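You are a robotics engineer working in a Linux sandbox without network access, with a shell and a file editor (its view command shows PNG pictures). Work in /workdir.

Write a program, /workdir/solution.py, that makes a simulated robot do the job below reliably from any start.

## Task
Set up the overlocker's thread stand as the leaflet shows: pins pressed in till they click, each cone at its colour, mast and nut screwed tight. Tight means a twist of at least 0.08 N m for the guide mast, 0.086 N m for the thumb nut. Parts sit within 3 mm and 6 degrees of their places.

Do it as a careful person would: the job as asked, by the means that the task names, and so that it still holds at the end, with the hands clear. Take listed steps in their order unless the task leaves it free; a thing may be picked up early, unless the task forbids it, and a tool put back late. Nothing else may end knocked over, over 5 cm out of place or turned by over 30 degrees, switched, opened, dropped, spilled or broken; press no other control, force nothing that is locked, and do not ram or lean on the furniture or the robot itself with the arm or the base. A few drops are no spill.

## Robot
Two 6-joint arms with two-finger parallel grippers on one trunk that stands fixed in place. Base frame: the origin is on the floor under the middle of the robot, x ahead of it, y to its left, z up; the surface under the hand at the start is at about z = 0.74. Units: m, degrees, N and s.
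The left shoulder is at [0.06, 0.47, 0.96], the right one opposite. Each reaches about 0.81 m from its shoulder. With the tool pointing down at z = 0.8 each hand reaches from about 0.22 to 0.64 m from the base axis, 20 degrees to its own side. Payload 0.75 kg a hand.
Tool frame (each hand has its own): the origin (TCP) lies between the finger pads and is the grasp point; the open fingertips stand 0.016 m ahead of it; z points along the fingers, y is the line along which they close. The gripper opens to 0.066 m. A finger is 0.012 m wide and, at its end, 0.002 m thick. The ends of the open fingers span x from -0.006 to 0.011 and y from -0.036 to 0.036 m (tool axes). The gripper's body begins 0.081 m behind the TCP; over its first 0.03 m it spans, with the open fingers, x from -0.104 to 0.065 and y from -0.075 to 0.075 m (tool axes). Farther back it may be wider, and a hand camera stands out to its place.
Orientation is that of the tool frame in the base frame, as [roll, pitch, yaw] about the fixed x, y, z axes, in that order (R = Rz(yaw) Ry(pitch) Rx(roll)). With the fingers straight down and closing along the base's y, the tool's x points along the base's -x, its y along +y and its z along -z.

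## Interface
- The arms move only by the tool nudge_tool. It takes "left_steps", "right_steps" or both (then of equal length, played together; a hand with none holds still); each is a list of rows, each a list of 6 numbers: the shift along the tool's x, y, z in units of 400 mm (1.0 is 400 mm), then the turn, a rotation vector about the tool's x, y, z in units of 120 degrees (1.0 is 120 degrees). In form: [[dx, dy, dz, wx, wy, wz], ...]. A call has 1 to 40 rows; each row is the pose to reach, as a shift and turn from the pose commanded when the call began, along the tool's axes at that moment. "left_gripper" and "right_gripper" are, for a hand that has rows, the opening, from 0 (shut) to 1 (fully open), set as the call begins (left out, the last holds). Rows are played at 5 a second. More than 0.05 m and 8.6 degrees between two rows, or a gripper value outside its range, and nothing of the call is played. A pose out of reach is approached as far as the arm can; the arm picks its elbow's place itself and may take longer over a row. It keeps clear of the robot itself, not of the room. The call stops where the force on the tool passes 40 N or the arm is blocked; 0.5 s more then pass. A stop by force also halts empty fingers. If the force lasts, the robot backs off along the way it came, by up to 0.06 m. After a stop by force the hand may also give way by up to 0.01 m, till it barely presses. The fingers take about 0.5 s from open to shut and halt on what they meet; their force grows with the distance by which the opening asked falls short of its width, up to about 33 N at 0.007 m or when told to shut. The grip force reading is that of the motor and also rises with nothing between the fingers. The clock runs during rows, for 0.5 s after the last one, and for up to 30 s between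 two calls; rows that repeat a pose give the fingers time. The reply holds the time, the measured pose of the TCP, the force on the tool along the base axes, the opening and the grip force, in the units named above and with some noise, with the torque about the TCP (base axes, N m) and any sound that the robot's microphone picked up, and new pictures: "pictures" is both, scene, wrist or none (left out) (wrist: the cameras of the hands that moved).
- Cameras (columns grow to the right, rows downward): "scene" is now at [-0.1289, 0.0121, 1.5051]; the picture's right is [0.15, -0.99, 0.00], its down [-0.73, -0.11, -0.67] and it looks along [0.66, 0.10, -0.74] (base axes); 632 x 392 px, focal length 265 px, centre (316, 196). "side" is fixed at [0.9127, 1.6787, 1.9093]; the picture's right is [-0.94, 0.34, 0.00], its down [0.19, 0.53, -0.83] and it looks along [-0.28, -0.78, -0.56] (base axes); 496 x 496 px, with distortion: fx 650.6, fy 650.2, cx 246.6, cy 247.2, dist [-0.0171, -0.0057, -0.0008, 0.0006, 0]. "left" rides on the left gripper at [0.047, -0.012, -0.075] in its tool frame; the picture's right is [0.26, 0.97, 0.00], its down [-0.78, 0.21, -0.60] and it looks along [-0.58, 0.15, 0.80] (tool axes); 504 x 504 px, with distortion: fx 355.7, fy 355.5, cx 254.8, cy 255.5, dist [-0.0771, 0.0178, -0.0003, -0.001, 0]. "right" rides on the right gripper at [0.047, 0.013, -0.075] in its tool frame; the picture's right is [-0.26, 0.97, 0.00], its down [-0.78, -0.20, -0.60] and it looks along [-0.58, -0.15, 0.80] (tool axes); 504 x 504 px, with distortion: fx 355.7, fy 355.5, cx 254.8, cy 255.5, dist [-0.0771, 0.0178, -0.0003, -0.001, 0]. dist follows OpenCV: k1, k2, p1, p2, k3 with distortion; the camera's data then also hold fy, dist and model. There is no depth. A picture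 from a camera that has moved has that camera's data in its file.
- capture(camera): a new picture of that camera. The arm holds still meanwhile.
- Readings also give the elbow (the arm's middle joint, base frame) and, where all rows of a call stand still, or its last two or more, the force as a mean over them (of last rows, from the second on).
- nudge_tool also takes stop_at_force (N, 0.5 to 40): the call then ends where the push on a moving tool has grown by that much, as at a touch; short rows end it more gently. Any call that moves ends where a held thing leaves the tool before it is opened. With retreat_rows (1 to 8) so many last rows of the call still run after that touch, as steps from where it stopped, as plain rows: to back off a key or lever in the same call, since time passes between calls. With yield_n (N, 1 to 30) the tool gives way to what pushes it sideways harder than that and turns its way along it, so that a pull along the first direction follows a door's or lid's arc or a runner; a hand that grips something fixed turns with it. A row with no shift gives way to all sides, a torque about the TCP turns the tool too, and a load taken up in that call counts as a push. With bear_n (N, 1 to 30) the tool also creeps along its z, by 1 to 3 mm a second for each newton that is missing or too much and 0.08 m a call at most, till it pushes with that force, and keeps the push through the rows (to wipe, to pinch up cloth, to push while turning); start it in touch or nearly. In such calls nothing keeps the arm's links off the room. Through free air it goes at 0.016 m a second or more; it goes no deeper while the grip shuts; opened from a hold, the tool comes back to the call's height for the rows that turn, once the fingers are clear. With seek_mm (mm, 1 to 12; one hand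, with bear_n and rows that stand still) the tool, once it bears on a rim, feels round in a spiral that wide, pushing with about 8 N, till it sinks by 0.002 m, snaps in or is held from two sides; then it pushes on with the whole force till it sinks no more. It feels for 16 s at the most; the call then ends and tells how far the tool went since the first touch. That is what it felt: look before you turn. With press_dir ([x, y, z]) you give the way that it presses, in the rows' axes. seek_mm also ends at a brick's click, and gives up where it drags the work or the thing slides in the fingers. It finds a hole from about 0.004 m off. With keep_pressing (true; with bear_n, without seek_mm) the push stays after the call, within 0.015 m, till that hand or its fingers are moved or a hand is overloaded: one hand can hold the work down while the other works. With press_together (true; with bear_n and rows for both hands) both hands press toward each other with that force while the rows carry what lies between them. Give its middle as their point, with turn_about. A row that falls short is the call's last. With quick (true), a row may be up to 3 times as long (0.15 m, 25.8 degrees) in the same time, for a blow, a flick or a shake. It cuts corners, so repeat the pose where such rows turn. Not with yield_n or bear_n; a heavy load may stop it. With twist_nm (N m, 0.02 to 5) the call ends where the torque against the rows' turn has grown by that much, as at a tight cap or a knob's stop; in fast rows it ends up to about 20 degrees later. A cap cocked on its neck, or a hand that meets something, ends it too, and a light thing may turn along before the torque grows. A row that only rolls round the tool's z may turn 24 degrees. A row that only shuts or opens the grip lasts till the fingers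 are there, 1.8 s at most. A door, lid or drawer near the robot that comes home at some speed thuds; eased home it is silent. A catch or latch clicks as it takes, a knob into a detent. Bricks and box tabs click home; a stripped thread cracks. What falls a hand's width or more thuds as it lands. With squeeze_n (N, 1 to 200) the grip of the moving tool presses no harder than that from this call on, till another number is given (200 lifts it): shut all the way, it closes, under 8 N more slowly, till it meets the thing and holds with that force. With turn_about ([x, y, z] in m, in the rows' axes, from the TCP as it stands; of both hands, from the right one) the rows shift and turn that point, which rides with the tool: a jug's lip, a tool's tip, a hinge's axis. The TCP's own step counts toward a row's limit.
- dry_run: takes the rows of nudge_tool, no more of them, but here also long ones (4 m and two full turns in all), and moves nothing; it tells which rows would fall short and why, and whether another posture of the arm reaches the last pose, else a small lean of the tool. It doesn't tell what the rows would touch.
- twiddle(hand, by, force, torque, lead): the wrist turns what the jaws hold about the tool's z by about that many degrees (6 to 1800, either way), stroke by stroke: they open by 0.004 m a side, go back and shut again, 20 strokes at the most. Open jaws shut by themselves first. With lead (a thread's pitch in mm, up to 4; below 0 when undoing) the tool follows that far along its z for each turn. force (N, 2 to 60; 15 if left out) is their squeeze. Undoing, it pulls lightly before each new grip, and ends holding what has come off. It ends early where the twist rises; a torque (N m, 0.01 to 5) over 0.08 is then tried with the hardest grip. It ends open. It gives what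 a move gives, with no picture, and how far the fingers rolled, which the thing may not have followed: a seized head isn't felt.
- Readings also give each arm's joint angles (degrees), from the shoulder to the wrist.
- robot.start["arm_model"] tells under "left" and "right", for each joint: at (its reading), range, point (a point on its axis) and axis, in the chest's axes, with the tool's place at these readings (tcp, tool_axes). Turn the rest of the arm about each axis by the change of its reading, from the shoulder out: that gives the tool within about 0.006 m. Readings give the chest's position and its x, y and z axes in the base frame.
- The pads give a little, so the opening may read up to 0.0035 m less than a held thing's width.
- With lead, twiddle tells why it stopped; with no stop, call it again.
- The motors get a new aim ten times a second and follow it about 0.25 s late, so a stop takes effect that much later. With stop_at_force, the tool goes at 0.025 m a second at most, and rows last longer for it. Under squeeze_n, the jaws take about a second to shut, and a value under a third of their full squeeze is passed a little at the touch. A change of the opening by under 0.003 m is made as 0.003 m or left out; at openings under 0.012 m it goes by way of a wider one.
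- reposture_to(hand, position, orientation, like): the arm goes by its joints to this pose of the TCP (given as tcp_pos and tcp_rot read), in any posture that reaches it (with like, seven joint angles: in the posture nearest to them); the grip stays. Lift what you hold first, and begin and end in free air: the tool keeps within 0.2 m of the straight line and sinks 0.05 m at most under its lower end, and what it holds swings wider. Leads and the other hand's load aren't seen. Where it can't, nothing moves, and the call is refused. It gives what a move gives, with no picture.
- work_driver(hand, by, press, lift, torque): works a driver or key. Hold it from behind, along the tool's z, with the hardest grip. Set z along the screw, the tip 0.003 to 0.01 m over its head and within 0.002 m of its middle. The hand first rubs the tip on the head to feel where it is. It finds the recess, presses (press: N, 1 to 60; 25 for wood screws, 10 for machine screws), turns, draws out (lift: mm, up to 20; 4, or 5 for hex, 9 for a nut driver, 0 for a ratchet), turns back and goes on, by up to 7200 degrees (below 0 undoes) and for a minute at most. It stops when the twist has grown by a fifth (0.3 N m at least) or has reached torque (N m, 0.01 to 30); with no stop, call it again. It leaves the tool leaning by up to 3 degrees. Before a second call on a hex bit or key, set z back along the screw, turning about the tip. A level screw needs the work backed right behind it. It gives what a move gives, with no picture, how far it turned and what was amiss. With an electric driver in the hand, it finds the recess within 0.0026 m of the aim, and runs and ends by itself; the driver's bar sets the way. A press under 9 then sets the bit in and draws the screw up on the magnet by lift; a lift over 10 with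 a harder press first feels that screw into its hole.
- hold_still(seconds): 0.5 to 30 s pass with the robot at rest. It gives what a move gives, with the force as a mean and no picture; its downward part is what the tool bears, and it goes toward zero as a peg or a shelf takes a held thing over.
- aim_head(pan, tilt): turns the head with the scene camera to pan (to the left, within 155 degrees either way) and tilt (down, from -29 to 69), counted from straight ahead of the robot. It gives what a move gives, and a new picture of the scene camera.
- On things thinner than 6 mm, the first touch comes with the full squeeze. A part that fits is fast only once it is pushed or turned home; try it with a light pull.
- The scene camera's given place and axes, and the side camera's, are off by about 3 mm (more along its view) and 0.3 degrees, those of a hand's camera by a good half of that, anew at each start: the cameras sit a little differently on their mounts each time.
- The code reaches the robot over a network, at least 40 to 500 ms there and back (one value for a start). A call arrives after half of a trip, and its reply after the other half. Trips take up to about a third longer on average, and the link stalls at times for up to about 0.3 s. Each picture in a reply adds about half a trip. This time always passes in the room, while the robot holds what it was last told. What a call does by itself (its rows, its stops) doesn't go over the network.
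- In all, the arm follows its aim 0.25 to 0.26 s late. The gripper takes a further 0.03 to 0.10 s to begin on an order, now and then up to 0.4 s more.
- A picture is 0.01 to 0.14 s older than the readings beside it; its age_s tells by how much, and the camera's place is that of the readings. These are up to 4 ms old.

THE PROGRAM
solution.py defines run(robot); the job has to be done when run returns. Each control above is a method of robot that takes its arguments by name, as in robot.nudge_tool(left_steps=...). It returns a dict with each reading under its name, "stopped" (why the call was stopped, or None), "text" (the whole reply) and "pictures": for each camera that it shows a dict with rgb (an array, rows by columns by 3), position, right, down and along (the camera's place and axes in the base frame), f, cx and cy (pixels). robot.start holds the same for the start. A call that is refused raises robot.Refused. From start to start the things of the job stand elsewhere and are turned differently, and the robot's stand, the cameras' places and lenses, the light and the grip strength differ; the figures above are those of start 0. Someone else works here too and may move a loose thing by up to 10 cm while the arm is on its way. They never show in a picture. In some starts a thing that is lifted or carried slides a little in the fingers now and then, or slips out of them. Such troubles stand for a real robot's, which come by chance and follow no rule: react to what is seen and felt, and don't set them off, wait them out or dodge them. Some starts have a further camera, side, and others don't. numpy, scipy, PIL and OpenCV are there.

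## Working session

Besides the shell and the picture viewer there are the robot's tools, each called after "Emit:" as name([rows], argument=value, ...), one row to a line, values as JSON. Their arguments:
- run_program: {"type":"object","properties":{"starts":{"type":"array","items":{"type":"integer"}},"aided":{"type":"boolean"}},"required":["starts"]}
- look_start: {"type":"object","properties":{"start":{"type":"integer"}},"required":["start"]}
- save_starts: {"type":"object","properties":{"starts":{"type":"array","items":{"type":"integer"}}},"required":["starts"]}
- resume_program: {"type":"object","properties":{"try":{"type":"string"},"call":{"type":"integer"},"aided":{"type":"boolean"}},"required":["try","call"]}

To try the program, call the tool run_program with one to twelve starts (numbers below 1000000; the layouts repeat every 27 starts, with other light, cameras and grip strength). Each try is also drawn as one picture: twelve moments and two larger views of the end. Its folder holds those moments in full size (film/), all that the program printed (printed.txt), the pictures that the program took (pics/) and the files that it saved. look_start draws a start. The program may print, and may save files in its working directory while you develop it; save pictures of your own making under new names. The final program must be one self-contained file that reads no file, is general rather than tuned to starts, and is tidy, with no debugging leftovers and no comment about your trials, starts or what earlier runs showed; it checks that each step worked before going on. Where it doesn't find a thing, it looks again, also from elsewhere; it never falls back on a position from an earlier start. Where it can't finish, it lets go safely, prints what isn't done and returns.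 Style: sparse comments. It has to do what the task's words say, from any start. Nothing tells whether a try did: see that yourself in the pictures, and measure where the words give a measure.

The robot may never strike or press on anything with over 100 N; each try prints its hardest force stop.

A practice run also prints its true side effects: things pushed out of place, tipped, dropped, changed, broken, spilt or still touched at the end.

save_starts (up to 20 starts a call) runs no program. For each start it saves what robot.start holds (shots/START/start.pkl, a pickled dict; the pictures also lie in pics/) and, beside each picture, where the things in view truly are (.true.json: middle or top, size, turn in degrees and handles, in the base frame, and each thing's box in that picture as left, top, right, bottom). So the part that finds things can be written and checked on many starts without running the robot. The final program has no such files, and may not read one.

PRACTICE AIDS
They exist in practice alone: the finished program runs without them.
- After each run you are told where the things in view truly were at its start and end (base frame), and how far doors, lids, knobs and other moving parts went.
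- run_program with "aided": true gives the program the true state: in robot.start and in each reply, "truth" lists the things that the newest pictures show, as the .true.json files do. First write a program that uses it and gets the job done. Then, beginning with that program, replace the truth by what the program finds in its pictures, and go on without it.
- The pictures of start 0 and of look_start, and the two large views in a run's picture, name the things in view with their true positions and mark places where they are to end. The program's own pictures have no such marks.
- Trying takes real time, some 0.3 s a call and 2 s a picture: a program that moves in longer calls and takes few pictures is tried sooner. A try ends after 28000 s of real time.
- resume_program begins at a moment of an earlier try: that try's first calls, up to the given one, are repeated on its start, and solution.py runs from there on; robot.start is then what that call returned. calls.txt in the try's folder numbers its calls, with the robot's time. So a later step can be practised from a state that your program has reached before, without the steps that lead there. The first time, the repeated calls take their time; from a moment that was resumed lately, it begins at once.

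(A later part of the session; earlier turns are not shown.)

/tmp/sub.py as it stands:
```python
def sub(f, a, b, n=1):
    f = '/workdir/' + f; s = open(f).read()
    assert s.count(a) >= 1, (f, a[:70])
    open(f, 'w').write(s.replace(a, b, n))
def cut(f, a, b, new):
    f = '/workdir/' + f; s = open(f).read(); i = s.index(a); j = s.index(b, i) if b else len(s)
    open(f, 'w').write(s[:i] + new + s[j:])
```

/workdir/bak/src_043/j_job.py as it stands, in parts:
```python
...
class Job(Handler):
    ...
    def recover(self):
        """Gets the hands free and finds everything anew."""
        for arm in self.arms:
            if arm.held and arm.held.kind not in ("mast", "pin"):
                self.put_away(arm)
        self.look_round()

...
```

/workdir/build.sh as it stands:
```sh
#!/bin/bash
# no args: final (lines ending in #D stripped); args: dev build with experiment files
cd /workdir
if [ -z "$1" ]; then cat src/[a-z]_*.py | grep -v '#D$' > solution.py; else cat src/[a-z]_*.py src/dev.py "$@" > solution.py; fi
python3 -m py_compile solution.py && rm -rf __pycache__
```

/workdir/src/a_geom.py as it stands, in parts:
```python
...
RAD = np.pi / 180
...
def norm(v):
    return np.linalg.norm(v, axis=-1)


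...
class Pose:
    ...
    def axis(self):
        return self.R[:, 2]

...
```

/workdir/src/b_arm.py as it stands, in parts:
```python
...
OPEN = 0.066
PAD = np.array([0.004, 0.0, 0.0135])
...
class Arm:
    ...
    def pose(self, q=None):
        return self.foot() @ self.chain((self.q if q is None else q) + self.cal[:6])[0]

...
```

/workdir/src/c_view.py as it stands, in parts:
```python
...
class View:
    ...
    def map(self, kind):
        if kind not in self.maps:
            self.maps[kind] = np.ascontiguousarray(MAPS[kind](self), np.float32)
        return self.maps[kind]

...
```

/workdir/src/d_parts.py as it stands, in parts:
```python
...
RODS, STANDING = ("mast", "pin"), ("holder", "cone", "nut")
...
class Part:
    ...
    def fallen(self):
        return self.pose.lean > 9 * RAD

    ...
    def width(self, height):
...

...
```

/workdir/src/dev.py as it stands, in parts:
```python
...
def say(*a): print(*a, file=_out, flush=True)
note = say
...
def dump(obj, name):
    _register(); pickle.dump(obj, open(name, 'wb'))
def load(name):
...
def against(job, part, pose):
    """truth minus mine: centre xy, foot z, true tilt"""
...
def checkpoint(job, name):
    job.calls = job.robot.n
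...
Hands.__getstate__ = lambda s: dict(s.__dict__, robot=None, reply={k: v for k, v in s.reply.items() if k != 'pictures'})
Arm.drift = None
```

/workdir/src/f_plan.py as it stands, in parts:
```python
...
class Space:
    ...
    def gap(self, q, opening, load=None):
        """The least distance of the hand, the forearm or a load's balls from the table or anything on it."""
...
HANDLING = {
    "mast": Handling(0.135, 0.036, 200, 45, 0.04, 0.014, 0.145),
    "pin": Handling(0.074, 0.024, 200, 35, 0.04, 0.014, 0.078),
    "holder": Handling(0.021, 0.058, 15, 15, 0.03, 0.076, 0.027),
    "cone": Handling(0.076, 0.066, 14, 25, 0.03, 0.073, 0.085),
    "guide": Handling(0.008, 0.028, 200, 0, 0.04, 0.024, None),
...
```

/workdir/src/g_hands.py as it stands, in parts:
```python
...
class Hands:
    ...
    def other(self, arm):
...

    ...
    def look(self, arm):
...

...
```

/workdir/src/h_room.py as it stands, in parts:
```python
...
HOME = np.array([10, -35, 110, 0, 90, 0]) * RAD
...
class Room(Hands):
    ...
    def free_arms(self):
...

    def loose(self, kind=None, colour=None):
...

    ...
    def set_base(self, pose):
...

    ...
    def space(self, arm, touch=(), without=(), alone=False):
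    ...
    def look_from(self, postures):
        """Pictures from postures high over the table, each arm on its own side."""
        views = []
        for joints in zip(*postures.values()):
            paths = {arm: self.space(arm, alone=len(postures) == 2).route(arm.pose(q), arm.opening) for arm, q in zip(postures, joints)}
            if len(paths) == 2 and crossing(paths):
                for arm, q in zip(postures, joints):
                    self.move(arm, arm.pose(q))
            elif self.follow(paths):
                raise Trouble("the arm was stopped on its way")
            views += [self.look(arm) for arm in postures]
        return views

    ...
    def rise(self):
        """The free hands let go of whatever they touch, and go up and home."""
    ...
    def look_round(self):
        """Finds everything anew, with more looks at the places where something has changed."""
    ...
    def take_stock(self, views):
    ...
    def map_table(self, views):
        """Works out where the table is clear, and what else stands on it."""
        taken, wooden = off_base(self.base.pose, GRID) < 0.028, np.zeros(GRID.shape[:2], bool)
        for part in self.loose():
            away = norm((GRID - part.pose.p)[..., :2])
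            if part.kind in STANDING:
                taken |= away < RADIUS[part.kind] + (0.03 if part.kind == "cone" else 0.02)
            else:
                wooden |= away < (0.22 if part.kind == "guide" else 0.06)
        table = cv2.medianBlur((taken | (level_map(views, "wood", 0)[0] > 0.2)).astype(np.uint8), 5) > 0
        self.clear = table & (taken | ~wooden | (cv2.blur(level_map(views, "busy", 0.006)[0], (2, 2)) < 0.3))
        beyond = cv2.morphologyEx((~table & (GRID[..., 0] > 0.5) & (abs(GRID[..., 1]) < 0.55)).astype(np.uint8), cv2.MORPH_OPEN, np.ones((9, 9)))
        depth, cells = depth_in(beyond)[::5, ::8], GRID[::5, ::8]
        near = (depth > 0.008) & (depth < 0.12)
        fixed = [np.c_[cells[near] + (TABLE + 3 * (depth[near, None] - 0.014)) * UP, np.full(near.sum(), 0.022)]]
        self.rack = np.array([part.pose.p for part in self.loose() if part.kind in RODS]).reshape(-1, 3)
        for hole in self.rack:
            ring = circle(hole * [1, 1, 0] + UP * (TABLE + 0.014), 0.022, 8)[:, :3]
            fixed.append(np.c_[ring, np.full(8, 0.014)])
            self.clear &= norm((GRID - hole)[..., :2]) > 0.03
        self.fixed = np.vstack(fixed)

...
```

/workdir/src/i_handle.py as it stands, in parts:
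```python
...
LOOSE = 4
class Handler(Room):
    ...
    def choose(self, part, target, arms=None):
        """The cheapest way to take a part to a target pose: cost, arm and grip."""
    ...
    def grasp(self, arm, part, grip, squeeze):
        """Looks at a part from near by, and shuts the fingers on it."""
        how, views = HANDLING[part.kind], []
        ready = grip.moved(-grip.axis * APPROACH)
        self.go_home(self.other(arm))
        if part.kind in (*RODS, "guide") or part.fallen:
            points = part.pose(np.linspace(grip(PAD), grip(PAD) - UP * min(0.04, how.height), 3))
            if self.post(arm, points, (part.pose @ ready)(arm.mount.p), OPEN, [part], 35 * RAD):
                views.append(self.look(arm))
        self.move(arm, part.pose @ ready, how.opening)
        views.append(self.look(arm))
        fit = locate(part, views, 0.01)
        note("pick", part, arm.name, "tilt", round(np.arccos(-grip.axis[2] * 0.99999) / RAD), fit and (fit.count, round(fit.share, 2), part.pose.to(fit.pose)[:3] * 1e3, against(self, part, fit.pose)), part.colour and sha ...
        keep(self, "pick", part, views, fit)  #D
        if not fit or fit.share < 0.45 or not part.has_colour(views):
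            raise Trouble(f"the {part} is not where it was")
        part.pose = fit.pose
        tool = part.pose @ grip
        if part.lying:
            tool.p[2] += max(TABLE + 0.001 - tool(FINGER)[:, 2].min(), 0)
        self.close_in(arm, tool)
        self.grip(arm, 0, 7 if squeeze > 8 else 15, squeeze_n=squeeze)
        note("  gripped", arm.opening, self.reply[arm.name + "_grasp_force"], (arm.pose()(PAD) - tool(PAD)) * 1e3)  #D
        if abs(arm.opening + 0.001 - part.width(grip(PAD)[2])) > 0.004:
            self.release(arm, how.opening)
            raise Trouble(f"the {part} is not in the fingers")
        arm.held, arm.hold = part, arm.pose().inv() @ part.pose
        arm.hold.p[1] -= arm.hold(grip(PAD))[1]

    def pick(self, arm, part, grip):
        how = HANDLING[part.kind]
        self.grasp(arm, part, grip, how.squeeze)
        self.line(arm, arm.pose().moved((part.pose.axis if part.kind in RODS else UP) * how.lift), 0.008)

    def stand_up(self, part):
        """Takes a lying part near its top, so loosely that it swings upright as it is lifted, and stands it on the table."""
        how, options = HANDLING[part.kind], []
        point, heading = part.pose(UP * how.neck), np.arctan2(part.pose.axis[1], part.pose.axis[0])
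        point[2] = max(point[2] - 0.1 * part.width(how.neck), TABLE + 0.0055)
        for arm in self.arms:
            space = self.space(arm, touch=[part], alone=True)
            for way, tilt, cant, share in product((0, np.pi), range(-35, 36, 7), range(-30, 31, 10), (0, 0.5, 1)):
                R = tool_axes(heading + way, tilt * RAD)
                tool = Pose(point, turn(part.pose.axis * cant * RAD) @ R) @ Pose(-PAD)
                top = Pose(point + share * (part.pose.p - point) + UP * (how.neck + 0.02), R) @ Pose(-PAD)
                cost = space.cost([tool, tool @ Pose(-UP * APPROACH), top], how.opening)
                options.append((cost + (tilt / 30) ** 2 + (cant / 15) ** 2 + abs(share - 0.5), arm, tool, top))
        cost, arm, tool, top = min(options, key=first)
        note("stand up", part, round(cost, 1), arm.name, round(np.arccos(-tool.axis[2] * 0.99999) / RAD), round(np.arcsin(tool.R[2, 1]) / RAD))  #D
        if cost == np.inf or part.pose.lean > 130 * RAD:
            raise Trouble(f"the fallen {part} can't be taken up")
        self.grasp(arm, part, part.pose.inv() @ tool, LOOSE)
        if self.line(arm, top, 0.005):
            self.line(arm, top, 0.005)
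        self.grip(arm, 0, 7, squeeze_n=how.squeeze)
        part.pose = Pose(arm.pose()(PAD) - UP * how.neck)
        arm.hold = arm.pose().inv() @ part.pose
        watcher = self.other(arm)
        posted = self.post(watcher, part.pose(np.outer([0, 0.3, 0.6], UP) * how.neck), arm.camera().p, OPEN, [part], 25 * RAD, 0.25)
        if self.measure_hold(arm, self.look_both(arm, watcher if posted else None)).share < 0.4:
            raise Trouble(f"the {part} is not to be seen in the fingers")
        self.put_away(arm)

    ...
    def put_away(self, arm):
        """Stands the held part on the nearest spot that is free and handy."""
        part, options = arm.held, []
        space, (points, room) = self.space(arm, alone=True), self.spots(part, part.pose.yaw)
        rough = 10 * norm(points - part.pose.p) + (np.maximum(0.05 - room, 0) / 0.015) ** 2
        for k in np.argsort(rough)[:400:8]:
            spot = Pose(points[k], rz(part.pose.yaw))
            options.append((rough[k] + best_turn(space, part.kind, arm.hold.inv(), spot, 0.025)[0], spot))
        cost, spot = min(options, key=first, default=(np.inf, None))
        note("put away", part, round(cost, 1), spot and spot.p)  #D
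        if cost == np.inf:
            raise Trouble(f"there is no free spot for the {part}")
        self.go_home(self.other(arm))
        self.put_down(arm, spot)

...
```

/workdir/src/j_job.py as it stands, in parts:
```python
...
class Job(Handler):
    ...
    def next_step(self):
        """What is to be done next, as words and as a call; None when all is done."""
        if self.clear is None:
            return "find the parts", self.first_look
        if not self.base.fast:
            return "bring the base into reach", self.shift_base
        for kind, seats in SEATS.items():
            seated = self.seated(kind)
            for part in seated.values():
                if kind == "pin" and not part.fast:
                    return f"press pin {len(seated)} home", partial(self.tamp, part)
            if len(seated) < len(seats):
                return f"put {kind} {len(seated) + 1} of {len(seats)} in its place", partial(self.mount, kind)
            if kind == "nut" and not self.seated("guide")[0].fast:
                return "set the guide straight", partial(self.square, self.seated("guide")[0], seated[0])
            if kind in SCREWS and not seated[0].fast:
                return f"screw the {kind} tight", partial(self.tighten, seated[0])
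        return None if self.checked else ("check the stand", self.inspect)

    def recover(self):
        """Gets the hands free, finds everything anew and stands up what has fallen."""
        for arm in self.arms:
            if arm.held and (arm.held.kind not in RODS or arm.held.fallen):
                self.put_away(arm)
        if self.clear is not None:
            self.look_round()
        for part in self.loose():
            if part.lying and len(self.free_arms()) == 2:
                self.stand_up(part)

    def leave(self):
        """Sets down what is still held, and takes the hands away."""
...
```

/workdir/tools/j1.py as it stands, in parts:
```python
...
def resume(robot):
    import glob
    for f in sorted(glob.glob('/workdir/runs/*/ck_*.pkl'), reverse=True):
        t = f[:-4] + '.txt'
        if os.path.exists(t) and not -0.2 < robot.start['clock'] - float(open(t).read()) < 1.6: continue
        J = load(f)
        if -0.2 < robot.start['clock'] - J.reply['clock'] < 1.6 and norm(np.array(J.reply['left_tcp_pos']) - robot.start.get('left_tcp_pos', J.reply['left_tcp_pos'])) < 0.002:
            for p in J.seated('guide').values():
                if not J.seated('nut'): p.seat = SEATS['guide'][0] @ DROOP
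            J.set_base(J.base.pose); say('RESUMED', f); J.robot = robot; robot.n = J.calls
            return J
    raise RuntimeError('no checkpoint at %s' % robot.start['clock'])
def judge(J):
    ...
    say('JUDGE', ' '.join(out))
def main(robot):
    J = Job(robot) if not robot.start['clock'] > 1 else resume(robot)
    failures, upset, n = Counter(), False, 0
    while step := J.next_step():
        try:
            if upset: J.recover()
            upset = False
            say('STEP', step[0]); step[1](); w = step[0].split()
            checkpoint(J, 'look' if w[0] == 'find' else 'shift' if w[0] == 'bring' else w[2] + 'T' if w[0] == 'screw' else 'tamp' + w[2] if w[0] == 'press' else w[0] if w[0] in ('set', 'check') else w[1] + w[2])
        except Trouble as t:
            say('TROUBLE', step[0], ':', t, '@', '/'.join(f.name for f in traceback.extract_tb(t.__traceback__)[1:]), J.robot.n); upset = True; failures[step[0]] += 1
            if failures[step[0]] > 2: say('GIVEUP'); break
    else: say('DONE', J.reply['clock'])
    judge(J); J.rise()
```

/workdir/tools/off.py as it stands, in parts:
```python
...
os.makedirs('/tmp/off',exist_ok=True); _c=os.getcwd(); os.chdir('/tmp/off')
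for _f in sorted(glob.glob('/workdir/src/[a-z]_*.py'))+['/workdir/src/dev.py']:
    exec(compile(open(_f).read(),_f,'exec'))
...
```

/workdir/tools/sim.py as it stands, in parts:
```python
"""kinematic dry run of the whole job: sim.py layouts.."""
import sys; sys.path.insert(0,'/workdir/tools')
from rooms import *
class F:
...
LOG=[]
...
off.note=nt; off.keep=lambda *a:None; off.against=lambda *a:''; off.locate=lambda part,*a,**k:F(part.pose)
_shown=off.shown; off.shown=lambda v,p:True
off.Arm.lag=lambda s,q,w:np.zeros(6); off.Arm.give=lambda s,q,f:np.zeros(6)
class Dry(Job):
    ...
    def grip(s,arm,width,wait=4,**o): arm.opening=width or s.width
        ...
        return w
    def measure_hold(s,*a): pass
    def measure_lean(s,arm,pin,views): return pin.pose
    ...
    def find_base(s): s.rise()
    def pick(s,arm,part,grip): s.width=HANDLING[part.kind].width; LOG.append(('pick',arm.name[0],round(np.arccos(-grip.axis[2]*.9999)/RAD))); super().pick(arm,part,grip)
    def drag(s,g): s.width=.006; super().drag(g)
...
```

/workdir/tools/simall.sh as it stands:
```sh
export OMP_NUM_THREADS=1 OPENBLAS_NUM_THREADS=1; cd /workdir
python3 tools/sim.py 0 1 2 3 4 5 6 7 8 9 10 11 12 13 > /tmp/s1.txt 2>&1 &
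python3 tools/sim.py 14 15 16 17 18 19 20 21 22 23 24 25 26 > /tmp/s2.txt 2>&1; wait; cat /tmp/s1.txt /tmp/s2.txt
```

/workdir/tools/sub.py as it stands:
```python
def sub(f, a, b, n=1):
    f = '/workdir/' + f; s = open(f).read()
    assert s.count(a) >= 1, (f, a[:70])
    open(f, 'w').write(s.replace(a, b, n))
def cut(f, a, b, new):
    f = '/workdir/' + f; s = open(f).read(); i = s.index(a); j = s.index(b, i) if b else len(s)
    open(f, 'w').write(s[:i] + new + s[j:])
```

```bash
cd /workdir && cat > /tmp/ed4.py <<'E'
import sys; sys.path.insert(0,'/workdir/tools')
from sub import *
f='src/j_job.py'
sub(f,'''        for part in self.loose():
            if part.lying and len(self.free_arms()) == 2:
                self.stand_up(part)
''','')
sub(f,'''Gets the hands free, finds everything anew and stands up what has fallen.''','''Gets the hands free and finds everything anew.''')
sub(f,'''        if not self.base.fast:
''','''        for part in self.loose():
            if part.lying and len(self.free_arms()) == 2:
                return f"stand the {part} up", partial(self.stand_up, part)
        if not self.base.fast:
''')
f='src/h_room.py'
sub(f,'''        for joints in zip(*postures.values()):
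''','''        for joints in zip(*postures.values()):
            if len(joints) == 1 and self.space(*postures).gap(joints[0], OPEN) < 0.03:
                continue
''')
sub('src/dev.py','Arm.drift = None\n','Arm.drift = None\nArm.failed = ()\n')
f='tools/j1.py'
sub(f,'''            J.set_base(J.base.pose); say''','''            for a in J.arms: a.failed = list(a.failed)
            if not hasattr(J, 'rack'): J.rack = np.array([p.pose.p for p in load(os.path.dirname(f) + '/ck_look.pkl').parts if p.kind in RODS])
            J.set_base(J.base.pose); say''')
cut(f,'def main(robot)',None,'''def loop(J, upset=False, limit=4, until=None):
    failures = Counter()
    while step := J.next_step():
        try:
            if upset: say('RECOVER'); J.recover(); upset = False; checkpoint(J, 'rec%d' % J.robot.n); continue
            if until and until(step[0]): return
            say('STEP', step[0]); step[1](); w = step[0].split()
            checkpoint(J, 'look' if w[0] == 'find' else 'shift' if w[0] == 'bring' else w[2] + 'T' if w[0] == 'screw' else 'tamp' + w[2] if w[0] == 'press' else w[0] if w[0] in ('set', 'check') else 'up%d' % J.robot.n if w[0] == 'stand' else w[1] + w[2])
        except (Trouble, J.robot.Refused) as t:
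            say('TROUBLE', step[0], ':', t, '@', '/'.join(f.name for f in traceback.extract_tb(t.__traceback__)[1:]), J.robot.n); upset = True; failures[step[0]] += 1
            for arm in J.arms: arm.failed.append(arm.pose())
            if failures[step[0]] > limit: say('GIVEUP'); break
    else: say('DONE', J.reply['clock'])
def main(robot):
    J = Job(robot) if not robot.start['clock'] > 1 else resume(robot)
    loop(J); judge(J); J.leave()
''')
f='tools/sim.py'
sub(f,'''    def measure_hold(s,*a): pass''','''    def measure_hold(s,arm,*a): return F(arm.held.pose)''')
sub(f,'''    def pick(s,arm,part,grip): s.width=HANDLING[part.kind].width; LOG.append(('pick',arm.name[0],round(np.arccos(-grip.axis[2]*.9999)/RAD))); super().pick(arm,part,grip)''',
'''    def grasp(s,arm,part,grip,sq): s.width=part.width(grip(PAD)[2]); LOG.append(('pick',arm.name[0],round(np.arccos(-grip.axis[2]*.9999)/RAD))); super().grasp(arm,part,grip,sq)''')
sub(f,'''_shown=off.shown;''','''off.Part.has_colour=lambda *a:True; off.share_of=lambda *a:1
_shown=off.shown;''')
E
python3 /tmp/ed4.py
cat > /tmp/d6.py <<'E'
import sys,time; sys.path.insert(0,'/workdir/tools')
from off import *
import off
off.note=lambda *a:None
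Js={}
for s in map(int,sys.argv[1:]):
    f=f'/tmp/stock{s}.pkl'
    if not os.path.exists(f):
        views,T=load(f'/workdir/runs/043_start{s}/views.pkl'); J=load(f'/workdir/runs/043_start{s}/ck_drop.pkl'); L=load(f'/workdir/runs/043_start{s}/ck_look.pkl')
        J.rack=np.array([p.pose.p for p in L.parts if p.kind in RODS]); J.take_stock(views); dump(J,f)
    Js[s]=load(f)
from sim import *
off.note=lambda *a: print('   ',*a) if a[0] in('stand up','put away') else None
for s,J in Js.items():
    J.__class__=Dry; J.reply={'clock':0,'text':'snap','stopped':None,'left_grasp_force':0,'right_grasp_force':0}; J.maxq=0; J.blind=[]
    for a in J.arms: a.failed=[]
    print('==',s,len(J.parts))
    for p in J.loose():
        try:
            t=time.time()
            if p.lying: print('  ',p,p.pose.p,p.pose.axis); J.stand_up(p); print('    %.0fs'%(time.time()-t))
            elif p.fallen or p.pose.p[2]>0.75 or p.kind in RODS: print('  ',p,'tilt',round(p.pose.lean/RAD),'choose',round(J.choose(p,None)[0],1))
        except Trouble as e:
            print('    !!',e,'/'.join(f.name for f in traceback.extract_tb(e.__traceback__)[1:]))
            for a in J.arms: a.held=None; a.q=HOME.copy()
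E
time python3 /tmp/d6.py 2 3 8 9 11 15 21
```

```text
== 2 15
   pin tilt 0 choose 0.3
   pin tilt 0 choose 0.3
   pin tilt 0 choose 0.2
   holder tilt 0 choose 0.0
   guide tilt 6 choose 0.1
   mast [0.55 0.22 0.75] [-1.    0.01  0.  ]
    stand up mast 0.1 left 0 0
    put away mast 0.9 [0.54 0.26 0.74]
    2s
   pin [0.56 0.47 0.74] [-0.54 -0.84  0.02]
    stand up pin 4.1 left 0 0
    put away pin 0.4 [0.52 0.41 0.74]
    3s
== 3 15
   pin tilt 2 choose 0.4
   pin tilt 0 choose 0.3
   pin tilt 2 choose 0.3
   pin tilt 1 choose 0.3
   guide tilt 14 choose 0.2
   mast [0.56 0.1  0.75] [ 0.45 -0.89  0.03]
    stand up mast inf left 45 -30
    !! the fallen mast can't be taken up stand_up
   holder tilt 30 choose 0.1
   red cone [ 0.51 -0.35  0.77] [ 0.77  0.63 -0.11]
    stand up red cone inf left 45 -30
    !! the fallen red cone can't be taken up stand_up
== 8 15
   mast tilt 0 choose 0.3
   pin tilt 2 choose 0.2
   pin tilt 0 choose 0.2
   pin tilt 1 choose 1.6
   pin [ 0.84 -0.52  0.75] [-0.11  0.99  0.02]
    stand up pin inf left 45 -30
    !! the fallen pin can't be taken up stand_up
   red cone [ 0.36 -0.49  0.77] [-0.98 -0.17 -0.09]
    stand up red cone 0.3 right 14 0
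    put away red cone 0.4 [ 0.33 -0.5   0.74]
    3s
== 9 15
   pin tilt 1 choose 0.3
   pin tilt 1 choose 0.3
   pin tilt 1 choose 0.4
   pin tilt 4 choose 0.3
   guide tilt 12 choose 0.3
   mast [0.56 0.22 0.75] [-0.58 -0.81  0.1 ]
    stand up mast 2.3 left 7 0
    put away mast 0.7 [0.48 0.18 0.74]
    2s
   holder tilt 15 choose 0.0
   blue cone [ 0.56 -0.27  0.77] [ 0.09  0.99 -0.09]
    stand up blue cone 11.9 right 24 -20
    put away blue cone 0.7 [ 0.56 -0.28  0.74]
    3s
== 11 14
   mast tilt 0 choose 0.8
   pin tilt 1 choose 0.3
   pin tilt 0 choose 0.4
   pin tilt 0 choose 0.5
   pin tilt 0 choose 0.3
   holder tilt 27 choose 0.1
   yellow cone [ 0.5  -0.45  0.77] [ 0.75  0.65 -0.11]
    stand up yellow cone 0.0 right 0 0
    put away yellow cone 0.5 [ 0.54 -0.42  0.74]
    3s
== 15 14
   pin tilt 0 choose 0.3
   pin tilt 1 choose 1.3
   pin tilt 1 choose 0.6
   pin tilt 0 choose 0.6
   guide tilt 12 choose 1.2
   blue cone [ 0.35 -0.21  0.77] [-0.97  0.2  -0.14]
    stand up blue cone 0.5 right 7 0
    put away blue cone 0.5 [ 0.31 -0.19  0.74]
    3s
== 21 14
   pin tilt 1 choose 0.5
   pin tilt 0 choose 0.3
   pin tilt 0 choose 0.6
   nut tilt 0 choose 4.5
   mast [0.61 0.08 0.75] [0.37 0.93 0.01]
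    stand up mast inf left 45 -30
    !! the fallen mast can't be taken up stand_up
   red cone [ 0.43 -0.18  0.77] [ 0.99  0.02 -0.12]
    stand up red cone 0.0 right 0 0
    put away red cone 0.4 [ 0.48 -0.18  0.74]
    3s
   blue cone [ 0.46 -0.38  0.77] [-0.85 -0.51 -0.1 ]
    stand up blue cone 0.0 right 0 0
    put away blue cone 0.5 [ 0.4  -0.4   0.74]
    3s
real	1m23.213s
user	1m23.494s
sys	0m0.636s
```

```bash
cd /workdir && sed -i 's/product((0, np.pi), range(-35, 36, 7), range(-30, 31, 10), (0, 0.5, 1))/product((0, np.pi), range(-48, 49, 8), range(-30, 31, 10), (0, 0.5, 1))/' src/i_handle.py && cat > tools/e51.py <<'E'
def main(robot):
    J = resume(robot)
    if not any(p.lying for p in J.parts): J.look_round(); checkpoint(J, 'round')
    for p in J.loose():
        try:
            if p.lying: J.stand_up(p); J.look(J.left); J.look(J.right); say('UP', p, against(J, p, p.pose))
        except Trouble as t:
            say('TROUBLE', t, '/'.join(f.name for f in traceback.extract_tb(t.__traceback__)[1:]))
            for a in J.arms:
                if a.held: a.held = None; J.grip(a, OPEN)
    J.rise()
E
./build.sh tools/j1.py tools/e51.py; grep -H "CHECKPOINT drop" runs/043_*/out.txt; tail -2 runs/043_start2/calls.txt | cut -c1-200
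```

```text
runs/043_start11/out.txt:CHECKPOINT drop 282 609.2
runs/043_start13/out.txt:CHECKPOINT drop 276 576.3
runs/043_start15/out.txt:CHECKPOINT drop 288 578.4
runs/043_start17/out.txt:CHECKPOINT drop 243 460.3
runs/043_start2/out.txt:CHECKPOINT drop 217 385.5
runs/043_start21/out.txt:CHECKPOINT drop 259 481.4
runs/043_start3/out.txt:CHECKPOINT drop 356 741.6
runs/043_start8/out.txt:CHECKPOINT drop 372 781.3
runs/043_start9/out.txt:CHECKPOINT drop 332 651.5
216 385.5 s capture
217 385.6 s capture
```

Emit:
resume_program(try="043_start2", call=217, aided=true)

```text
start 2: the program ran to its end; ended at 618 s after 97 calls; force stops 0; side effects: none; picture: runs/044_start2/film.png
truly, at the start (base frame, m): stand base middle [0.546, 0.117, 0.756], turned 1.0 degrees; cone holder middle [0.309, 0.183, 0.757], turned -66.0 degrees; overlock cone middle [0.557, -0.254, 0.792], turned -2.0 degrees; cone holder middle [0.302, 0.294, 0.757], turned -120.0 degrees; overlock cone middle [0.452, -0.088, 0.792], turned -154.0 degrees; cone holder middle [0.317, 0.048, 0.757], turned -85.0 degrees; overlock cone middle [0.404, -0.199, 0.792], turned -122.0 degrees; cone holder middle [0.359, -0.068, 0.757], turned -152.0 degrees; overlock cone middle [0.574, -0.112, 0.792], turned 113.0 degrees; thread guide middle [0.43, 0.435, 0.758], turned -79.0 degrees; spool pin middle [0.629, 0.417, 0.791], turned -81.0 degrees; spool pin middle [0.635, 0.378, 0.791], turned -81.0 degrees; spool pin middle [0.642, 0.339, 0.791], turned -81.0 degrees; spool pin middle [0.648, 0.299, 0.791], turned -81.0 degrees; guide mast middle [0.656, 0.252, 0.858], turned -81.0 degrees; thumb nut middle [0.31, -0.205, 0.75], turned 143.0 degrees
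truly, at the end (base frame, m): stand base middle [0.443, 0.103, 0.756], turned 17.0 degrees; cone holder middle [0.367, 0.119, 0.775], turned -70.0 degrees; overlock cone middle [0.557, -0.254, 0.792], turned -2.0 degrees; cone holder middle [0.345, 0.28, 0.757], turned -105.0 degrees; overlock cone middle [0.452, -0.088, 0.792], turned -154.0 degrees; cone holder middle [0.552, 0.5, 0.757], turned -26.0 degrees; overlock cone middle [0.404, -0.199, 0.792], turned -122.0 degrees; cone holder middle [0.357, -0.079, 0.757], turned -155.0 degrees; overlock cone middle [0.574, -0.112, 0.792], turned 113.0 degrees; thread guide middle [0.433, 0.365, 0.759], turned -60.0 degrees; spool pin middle [0.629, 0.417, 0.791], turned -81.0 degrees; spool pin middle [0.635, 0.377, 0.791], turned -74.0 degrees; spool pin middle [0.593, 0.45, 0.744], turned 113.0 degrees; spool pin middle [0.648, 0.299, 0.791], turned -81.0 degrees; guide mast middle [0.539, 0.257, 0.852], turned 99.0 degrees; thumb nut middle [0.373, 0.002, 0.75], turned -164.0 degrees
```

```bash
cd /workdir; ls runs | tail -3; grep -v -E "creep|kept" runs/044_start2/out.txt | cut -c1-250 | grep -v "^stock"
```

```text
043_start8
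043_start9
044_start2
RESUMED /workdir/runs/043_start2/ck_drop.pkl
  base found 980 0.98 [-0.28  0.15  0.03]
  sits mast 42 0.07 [0.11 0.05 9.66] [-1.94 -0.93 -0.  ] T:12.2,79.0,z-128.6,tilt90/2.2
  sits mast 42 0.07 [0.11 0.05 9.66] [-1.94 -0.93 -0.  ] T:12.2,79.0,z-128.6,tilt90/2.2
  sits mast 42 0.07 [0.11 0.05 9.66] [-1.94 -0.93 -0.  ] T:12.2,79.0,z-128.6,tilt90/2.2
CHECKPOINT round 263 501.2
stand up mast 0.2 left 0 0
pick mast left tilt 90 (162, np.float64(0.66), array([0.23, 0.23, 0.1 ]), 'T:-0.2,0.5,z0.2,tilt90/89.6') None
  gripped 0.0125 5.7 [-1.09  0.05 -0.57]
    anchor left 69 0.99 [ 0.02 -0.21  0.26]
    anchor right 23 1.0 [ 0.05 -0.04 -0.02]
  held? 33 0.15
  held 146 0.77 [79.67 -0.51 24.7 ] [ -0.28 -33.41   0.07] T:0.2,0.1,z-0.9,tilt33/33.4
put away mast 1.1 [0.54 0.26 0.74]
    anchor left 62 0.76 [ 0.1  -0.49 -0.33]
    anchor right 29 1.0 [ 0.14 -0.31 -0.21]
  held 131 0.67 [0.44 0.2  0.21] [-0.24  0.04  0.  ] T:0.5,-0.4,z-1.0,tilt0/0.2
    anchor left 57 0.71 [ 0.28 -0.51 -0.07]
    anchor right 29 1.0 [ 0.21 -0.27 -0.14]
  held 140 0.72 [-0.14 -0.04 -0.25] [-0.04  0.09 -0.  ] T:0.3,-0.4,z-1.4,tilt0/0.2
UP mast T:0.7,-1.1,z-0.0,tilt0/0.0
stand up pin 4.1 left 0 0
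pick pin left tilt 91 (63, np.float64(0.61), array([-0.47,  0.41, -2.22]), 'T:1.4,-0.6,z1.1,tilt90/90.5') None
  gripped 0.0066 25.0 [-0.58  0.51 -0.35]
    anchor left 0 0.0 [0. 0. 0.]
  held? 7 0.17
  held 7 0.17 [-3.65 -2.22  5.82] [ 1.03 -0.23 -0.  ] T:22.1,31.2,z27.7,tilt89/1.1
TROUBLE the pin is not to be seen in the fingers stand_up
    HEARD 313 heard: thud
```

```bash
cd /workdir && cat tools/kv.py; grep kept runs/044_start2/out.txt | tail -3; python3 tools/kv.py 044_start2 9 10 2>&1 | tail -3; tail -22 runs/044_start2/calls.txt | cut -c1-160
```

```text
"""kv.py run k [k..] : kept views with the fitted model, cropped"""
import sys; sys.path.insert(0,'/workdir/tools')
from off import *
ims=[]; S=int(os.environ.get('S',150)); Z_=int(os.environ.get('Z',3))
for k in sys.argv[2:]:
    tag,part,views,fit=load(glob.glob(f'/workdir/runs/{sys.argv[1]}*/k{int(k):03d}.pkl')[0])
    pose=fit.pose if fit else part.pose
    for v in views:
        c=v.project(pose([0,0,float(os.environ.get('H',0.02))])).round().astype(int); c=np.clip(c,S//2,504-S//2)
        raw=cv2.resize(v.rgb[:,:,::-1],None,fx=Z_,fy=Z_,interpolation=cv2.INTER_CUBIC); im=overlay(v,part.model,pose,Z_,raw.copy())
        for i in ((raw,im) if os.environ.get('RAW') else (im,)):
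            ims.append(i[(c[1]-S//2)*Z_:(c[1]+S//2)*Z_,(c[0]-S//2)*Z_:(c[0]+S//2)*Z_][::-1,::-1])
mont(ims,int(os.environ.get('N',4)),'/workdir/v/a.png',1)
    kept 7
    kept 8
    kept 9
    tag,part,views,fit=load(glob.glob(f'/workdir/runs/{sys.argv[1]}*/k{int(k):03d}.pkl')[0])
                            ~~~~~~~~~~~~~~~~~~~~~~~~~~~~~~~~~~~~~~~~~~~~~~~~~~~~~~~~~~~~^^^
IndexError: list index out of range
293 573.2 s nudge_tool
294 575.1 s nudge_tool
295 575.2 s capture
296 575.3 s capture
297 581.2 s nudge_tool
298 586.2 s nudge_tool
299 586.2 s capture
300 590.8 s nudge_tool
301 590.9 s capture
302 592.9 s nudge_tool
303 594.5 s nudge_tool
304 595.4 s nudge_tool
305 596.4 s nudge_tool
306 597.3 s nudge_tool
307 598.3 s nudge_tool
308 599.2 s nudge_tool
309 604.2 s nudge_tool
310 609.8 s nudge_tool
311 611.7 s nudge_tool
312 611.8 s capture
313 613.8 s nudge_tool
314 617.5 s nudge_tool
```

```bash
cd /workdir && S=500 Z=1 N=3 python3 tools/kv.py 044_start2 8 9 2>&1 | tail -3
```

```text
(no output)
```

View /workdir/v/a.png

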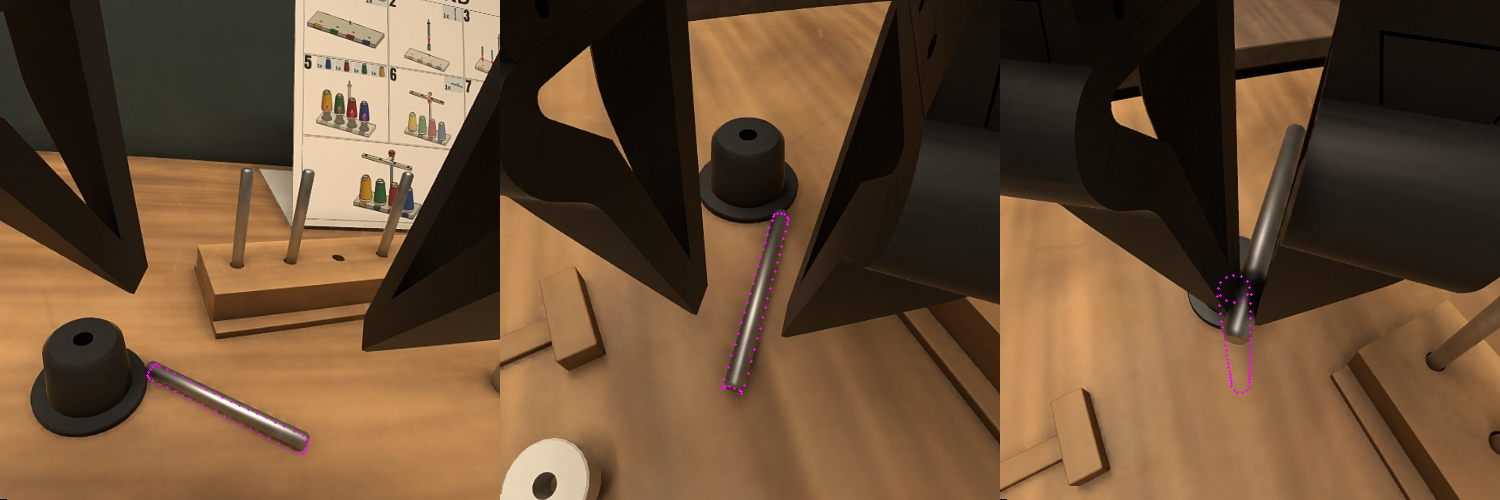

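```bash
cd /workdir && cat > /tmp/ed5.py <<'E'
import sys; sys.path.insert(0,'/workdir/tools')
from sub import *
f='src/i_handle.py'
sub(f,'''        self.grip(arm, 0, 7 if squeeze > 8 else 15, squeeze_n=squeeze)
''','''        if squeeze == LOOSE and part.kind == "pin":
            self.pinch(arm, part.width(how.neck))
        else:
            self.grip(arm, 0, 15 if squeeze == LOOSE else 7, squeeze_n=squeeze)
''')
sub(f,'''    def pick(self''','''    def pinch(self, arm, width):
        """The squeeze limit does not act on thin things, so the opening that just holds one is felt for."""
        for short in np.arange(0.0004, 0.003, 0.0005):
            self.grip(arm, width + 0.005, 2, squeeze_n=200)
            self.grip(arm, width - short, 4)
            note("    pinch", round(short * 1e3, 1), arm.opening, self.reply[arm.name + "_grasp_force"])  #D
            if self.reply[arm.name + "_grasp_force"] > 2:
                break

    def pick(self''')
sub(f,'''(cant / 15) ** 2 + abs(share - 0.5), arm''','''(cant / 15) ** 2 + abs(share - 0.5) + way * (part.kind == "pin"), arm''') if 0 else None
sub(f,'''                options.append((cost + (tilt / 30) ** 2 + (cant / 15) ** 2 + abs(share - 0.5), arm, tool, top))''',
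'''                unseen = part.kind in RODS and R[:, 0] @ part.pose.axis > 0
                options.append((cost + (tilt / 30) ** 2 + (cant / 15) ** 2 + abs(share - 0.5) + 3 * unseen, arm, tool, top))''')
sub(f,'''(np.maximum(0.05 - room, 0) / 0.015) ** 2
''','''(np.maximum(0.05 - room, 0) / 0.015) ** 2
        if part.kind in RODS:
            rough += 30 * np.maximum(norm(points - self.other(arm).shoulder) - 0.85, 0)
''')
E
python3 /tmp/ed5.py; ./build.sh tools/j1.py tools/e51.py; grep -n "CHECKPOINT" runs/044_start2/out.txt; sed -n '280,297p' runs/044_start2/calls.txt | tr '\n' ';'
```

```text
12:CHECKPOINT round 263 501.2
280 548.5 s capture;281 555.0 s nudge_tool;282 560.3 s nudge_tool;283 565.5 s nudge_tool;284 565.5 s capture;285 565.6 s capture;286 567.1 s nudge_tool;287 567.2 s capture;288 567.2 s capture;289 568.9 s nudge_tool;290 569.9 s nudge_tool;291 570.9 s nudge_tool;292 571.8 s nudge_tool;293 573.2 s nudge_tool;294 575.1 s nudge_tool;295 575.2 s capture;296 575.3 s capture;297 581.2 s nudge_tool;
```

```bash
cd /workdir && ls && wc -l src/*.py && cat build.sh && cat tools/j1.py && cat tools/e51.py
```

```text
bak
build.sh
o.sh
oo.sh
pics
runs
shots
solution.py
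src
st.sh
start0
tools
v
   122 src/a_geom.py
   200 src/b_arm.py
   218 src/c_view.py
   164 src/d_parts.py
    74 src/dev.py
   217 src/e_find.py
   184 src/f_plan.py
    97 src/g_hands.py
   352 src/h_room.py
   367 src/i_handle.py
   276 src/j_job.py
  2271 total
#!/bin/bash
# no args: final (lines ending in #D stripped); args: dev build with experiment files
cd /workdir
if [ -z "$1" ]; then cat src/[a-z]_*.py | grep -v '#D$' > solution.py; else cat src/[a-z]_*.py src/dev.py "$@" > solution.py; fi
python3 -m py_compile solution.py && rm -rf __pycache__
Part.fast = Part.snug = False
Hands.snaps = 0
def resume(robot):
    import glob
    for f in sorted(glob.glob('/workdir/runs/*/ck_*.pkl'), reverse=True):
        t = f[:-4] + '.txt'
        if os.path.exists(t) and not -0.2 < robot.start['clock'] - float(open(t).read()) < 1.6: continue
        J = load(f)
        if -0.2 < robot.start['clock'] - J.reply['clock'] < 1.6 and norm(np.array(J.reply['left_tcp_pos']) - robot.start.get('left_tcp_pos', J.reply['left_tcp_pos'])) < 0.002:
            for p in J.seated('guide').values():
                if not J.seated('nut'): p.seat = SEATS['guide'][0] @ DROOP
            for a in J.arms: a.failed = list(a.failed)
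            if not hasattr(J, 'rack'): J.rack = np.array([p.pose.p for p in load(os.path.dirname(f) + '/ck_look.pkl').parts if p.kind in RODS])
            J.set_base(J.base.pose); say('RESUMED', f); J.robot = robot; robot.n = J.calls
            return J
    raise RuntimeError('no checkpoint at %s' % robot.start['clock'])
def judge(J):
    rb = J.robot; T = {}
    for cam in ('left', 'right', 'scene', 'side'):
        try: r = rb.capture(camera=cam)
        except Exception: continue
        for t in r.get('truth', []): T[(t['name'], tuple(t['centre']))] = t
    b = rb.tbase
    if not b: return
    B = flat(*b['centre'][:2], b['yaw'] * RAD).inv(); out = []
    for t in sorted(T.values(), key=lambda t: t['name']):
        if t['name'] == 'stand base': continue
        kind = [k for k, v in NAME.items() if v == t['name']]
        if not kind: continue
        kind = kind[0]; c = B(t['centre']); mid = [0, -0.027, 0.006] if kind == 'guide' else UP * PROFILES[kind][-1][0] / 2
        d = min((c - s(mid) for s in SEATS[kind]), key=norm) * 1e3
        out.append('%s%.0f,%.0f,%.0f/%d' % (kind[0], *d, t['tilt']) + ('y%.0f' % (wrap((t['yaw'] - b['yaw']) * RAD) / RAD) if kind == 'guide' else ''))
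    say('JUDGE', ' '.join(out))
def loop(J, upset=False, limit=4, until=None):
    failures = Counter()
    while step := J.next_step():
        try:
            if upset: say('RECOVER'); J.recover(); upset = False; checkpoint(J, 'rec%d' % J.robot.n); continue
            if until and until(step[0]): return
            say('STEP', step[0]); step[1](); w = step[0].split()
            checkpoint(J, 'look' if w[0] == 'find' else 'shift' if w[0] == 'bring' else w[2] + 'T' if w[0] == 'screw' else 'tamp' + w[2] if w[0] == 'press' else w[0] if w[0] in ('set', 'check') else 'up%d' % J.robot.n if w[0] == 'stand' else w[1] + w[2])
        except (Trouble, J.robot.Refused) as t:
            say('TROUBLE', step[0], ':', t, '@', '/'.join(f.name for f in traceback.extract_tb(t.__traceback__)[1:]), J.robot.n); upset = True; failures[step[0]] += 1
            for arm in J.arms: arm.failed.append(arm.pose())
            if failures[step[0]] > limit: say('GIVEUP'); break
    else: say('DONE', J.reply['clock'])
def main(robot):
    J = Job(robot) if not robot.start['clock'] > 1 else resume(robot)
    loop(J); judge(J); J.leave()
def main(robot):
    J = resume(robot)
    if not any(p.lying for p in J.parts): J.look_round(); checkpoint(J, 'round')
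    for p in J.loose():
        try:
            if p.lying: J.stand_up(p); J.look(J.left); J.look(J.right); say('UP', p, against(J, p, p.pose))
        except Trouble as t:
            say('TROUBLE', t, '/'.join(f.name for f in traceback.extract_tb(t.__traceback__)[1:]))
            for a in J.arms:
                if a.held: a.held = None; J.grip(a, OPEN)
    J.rise()
```

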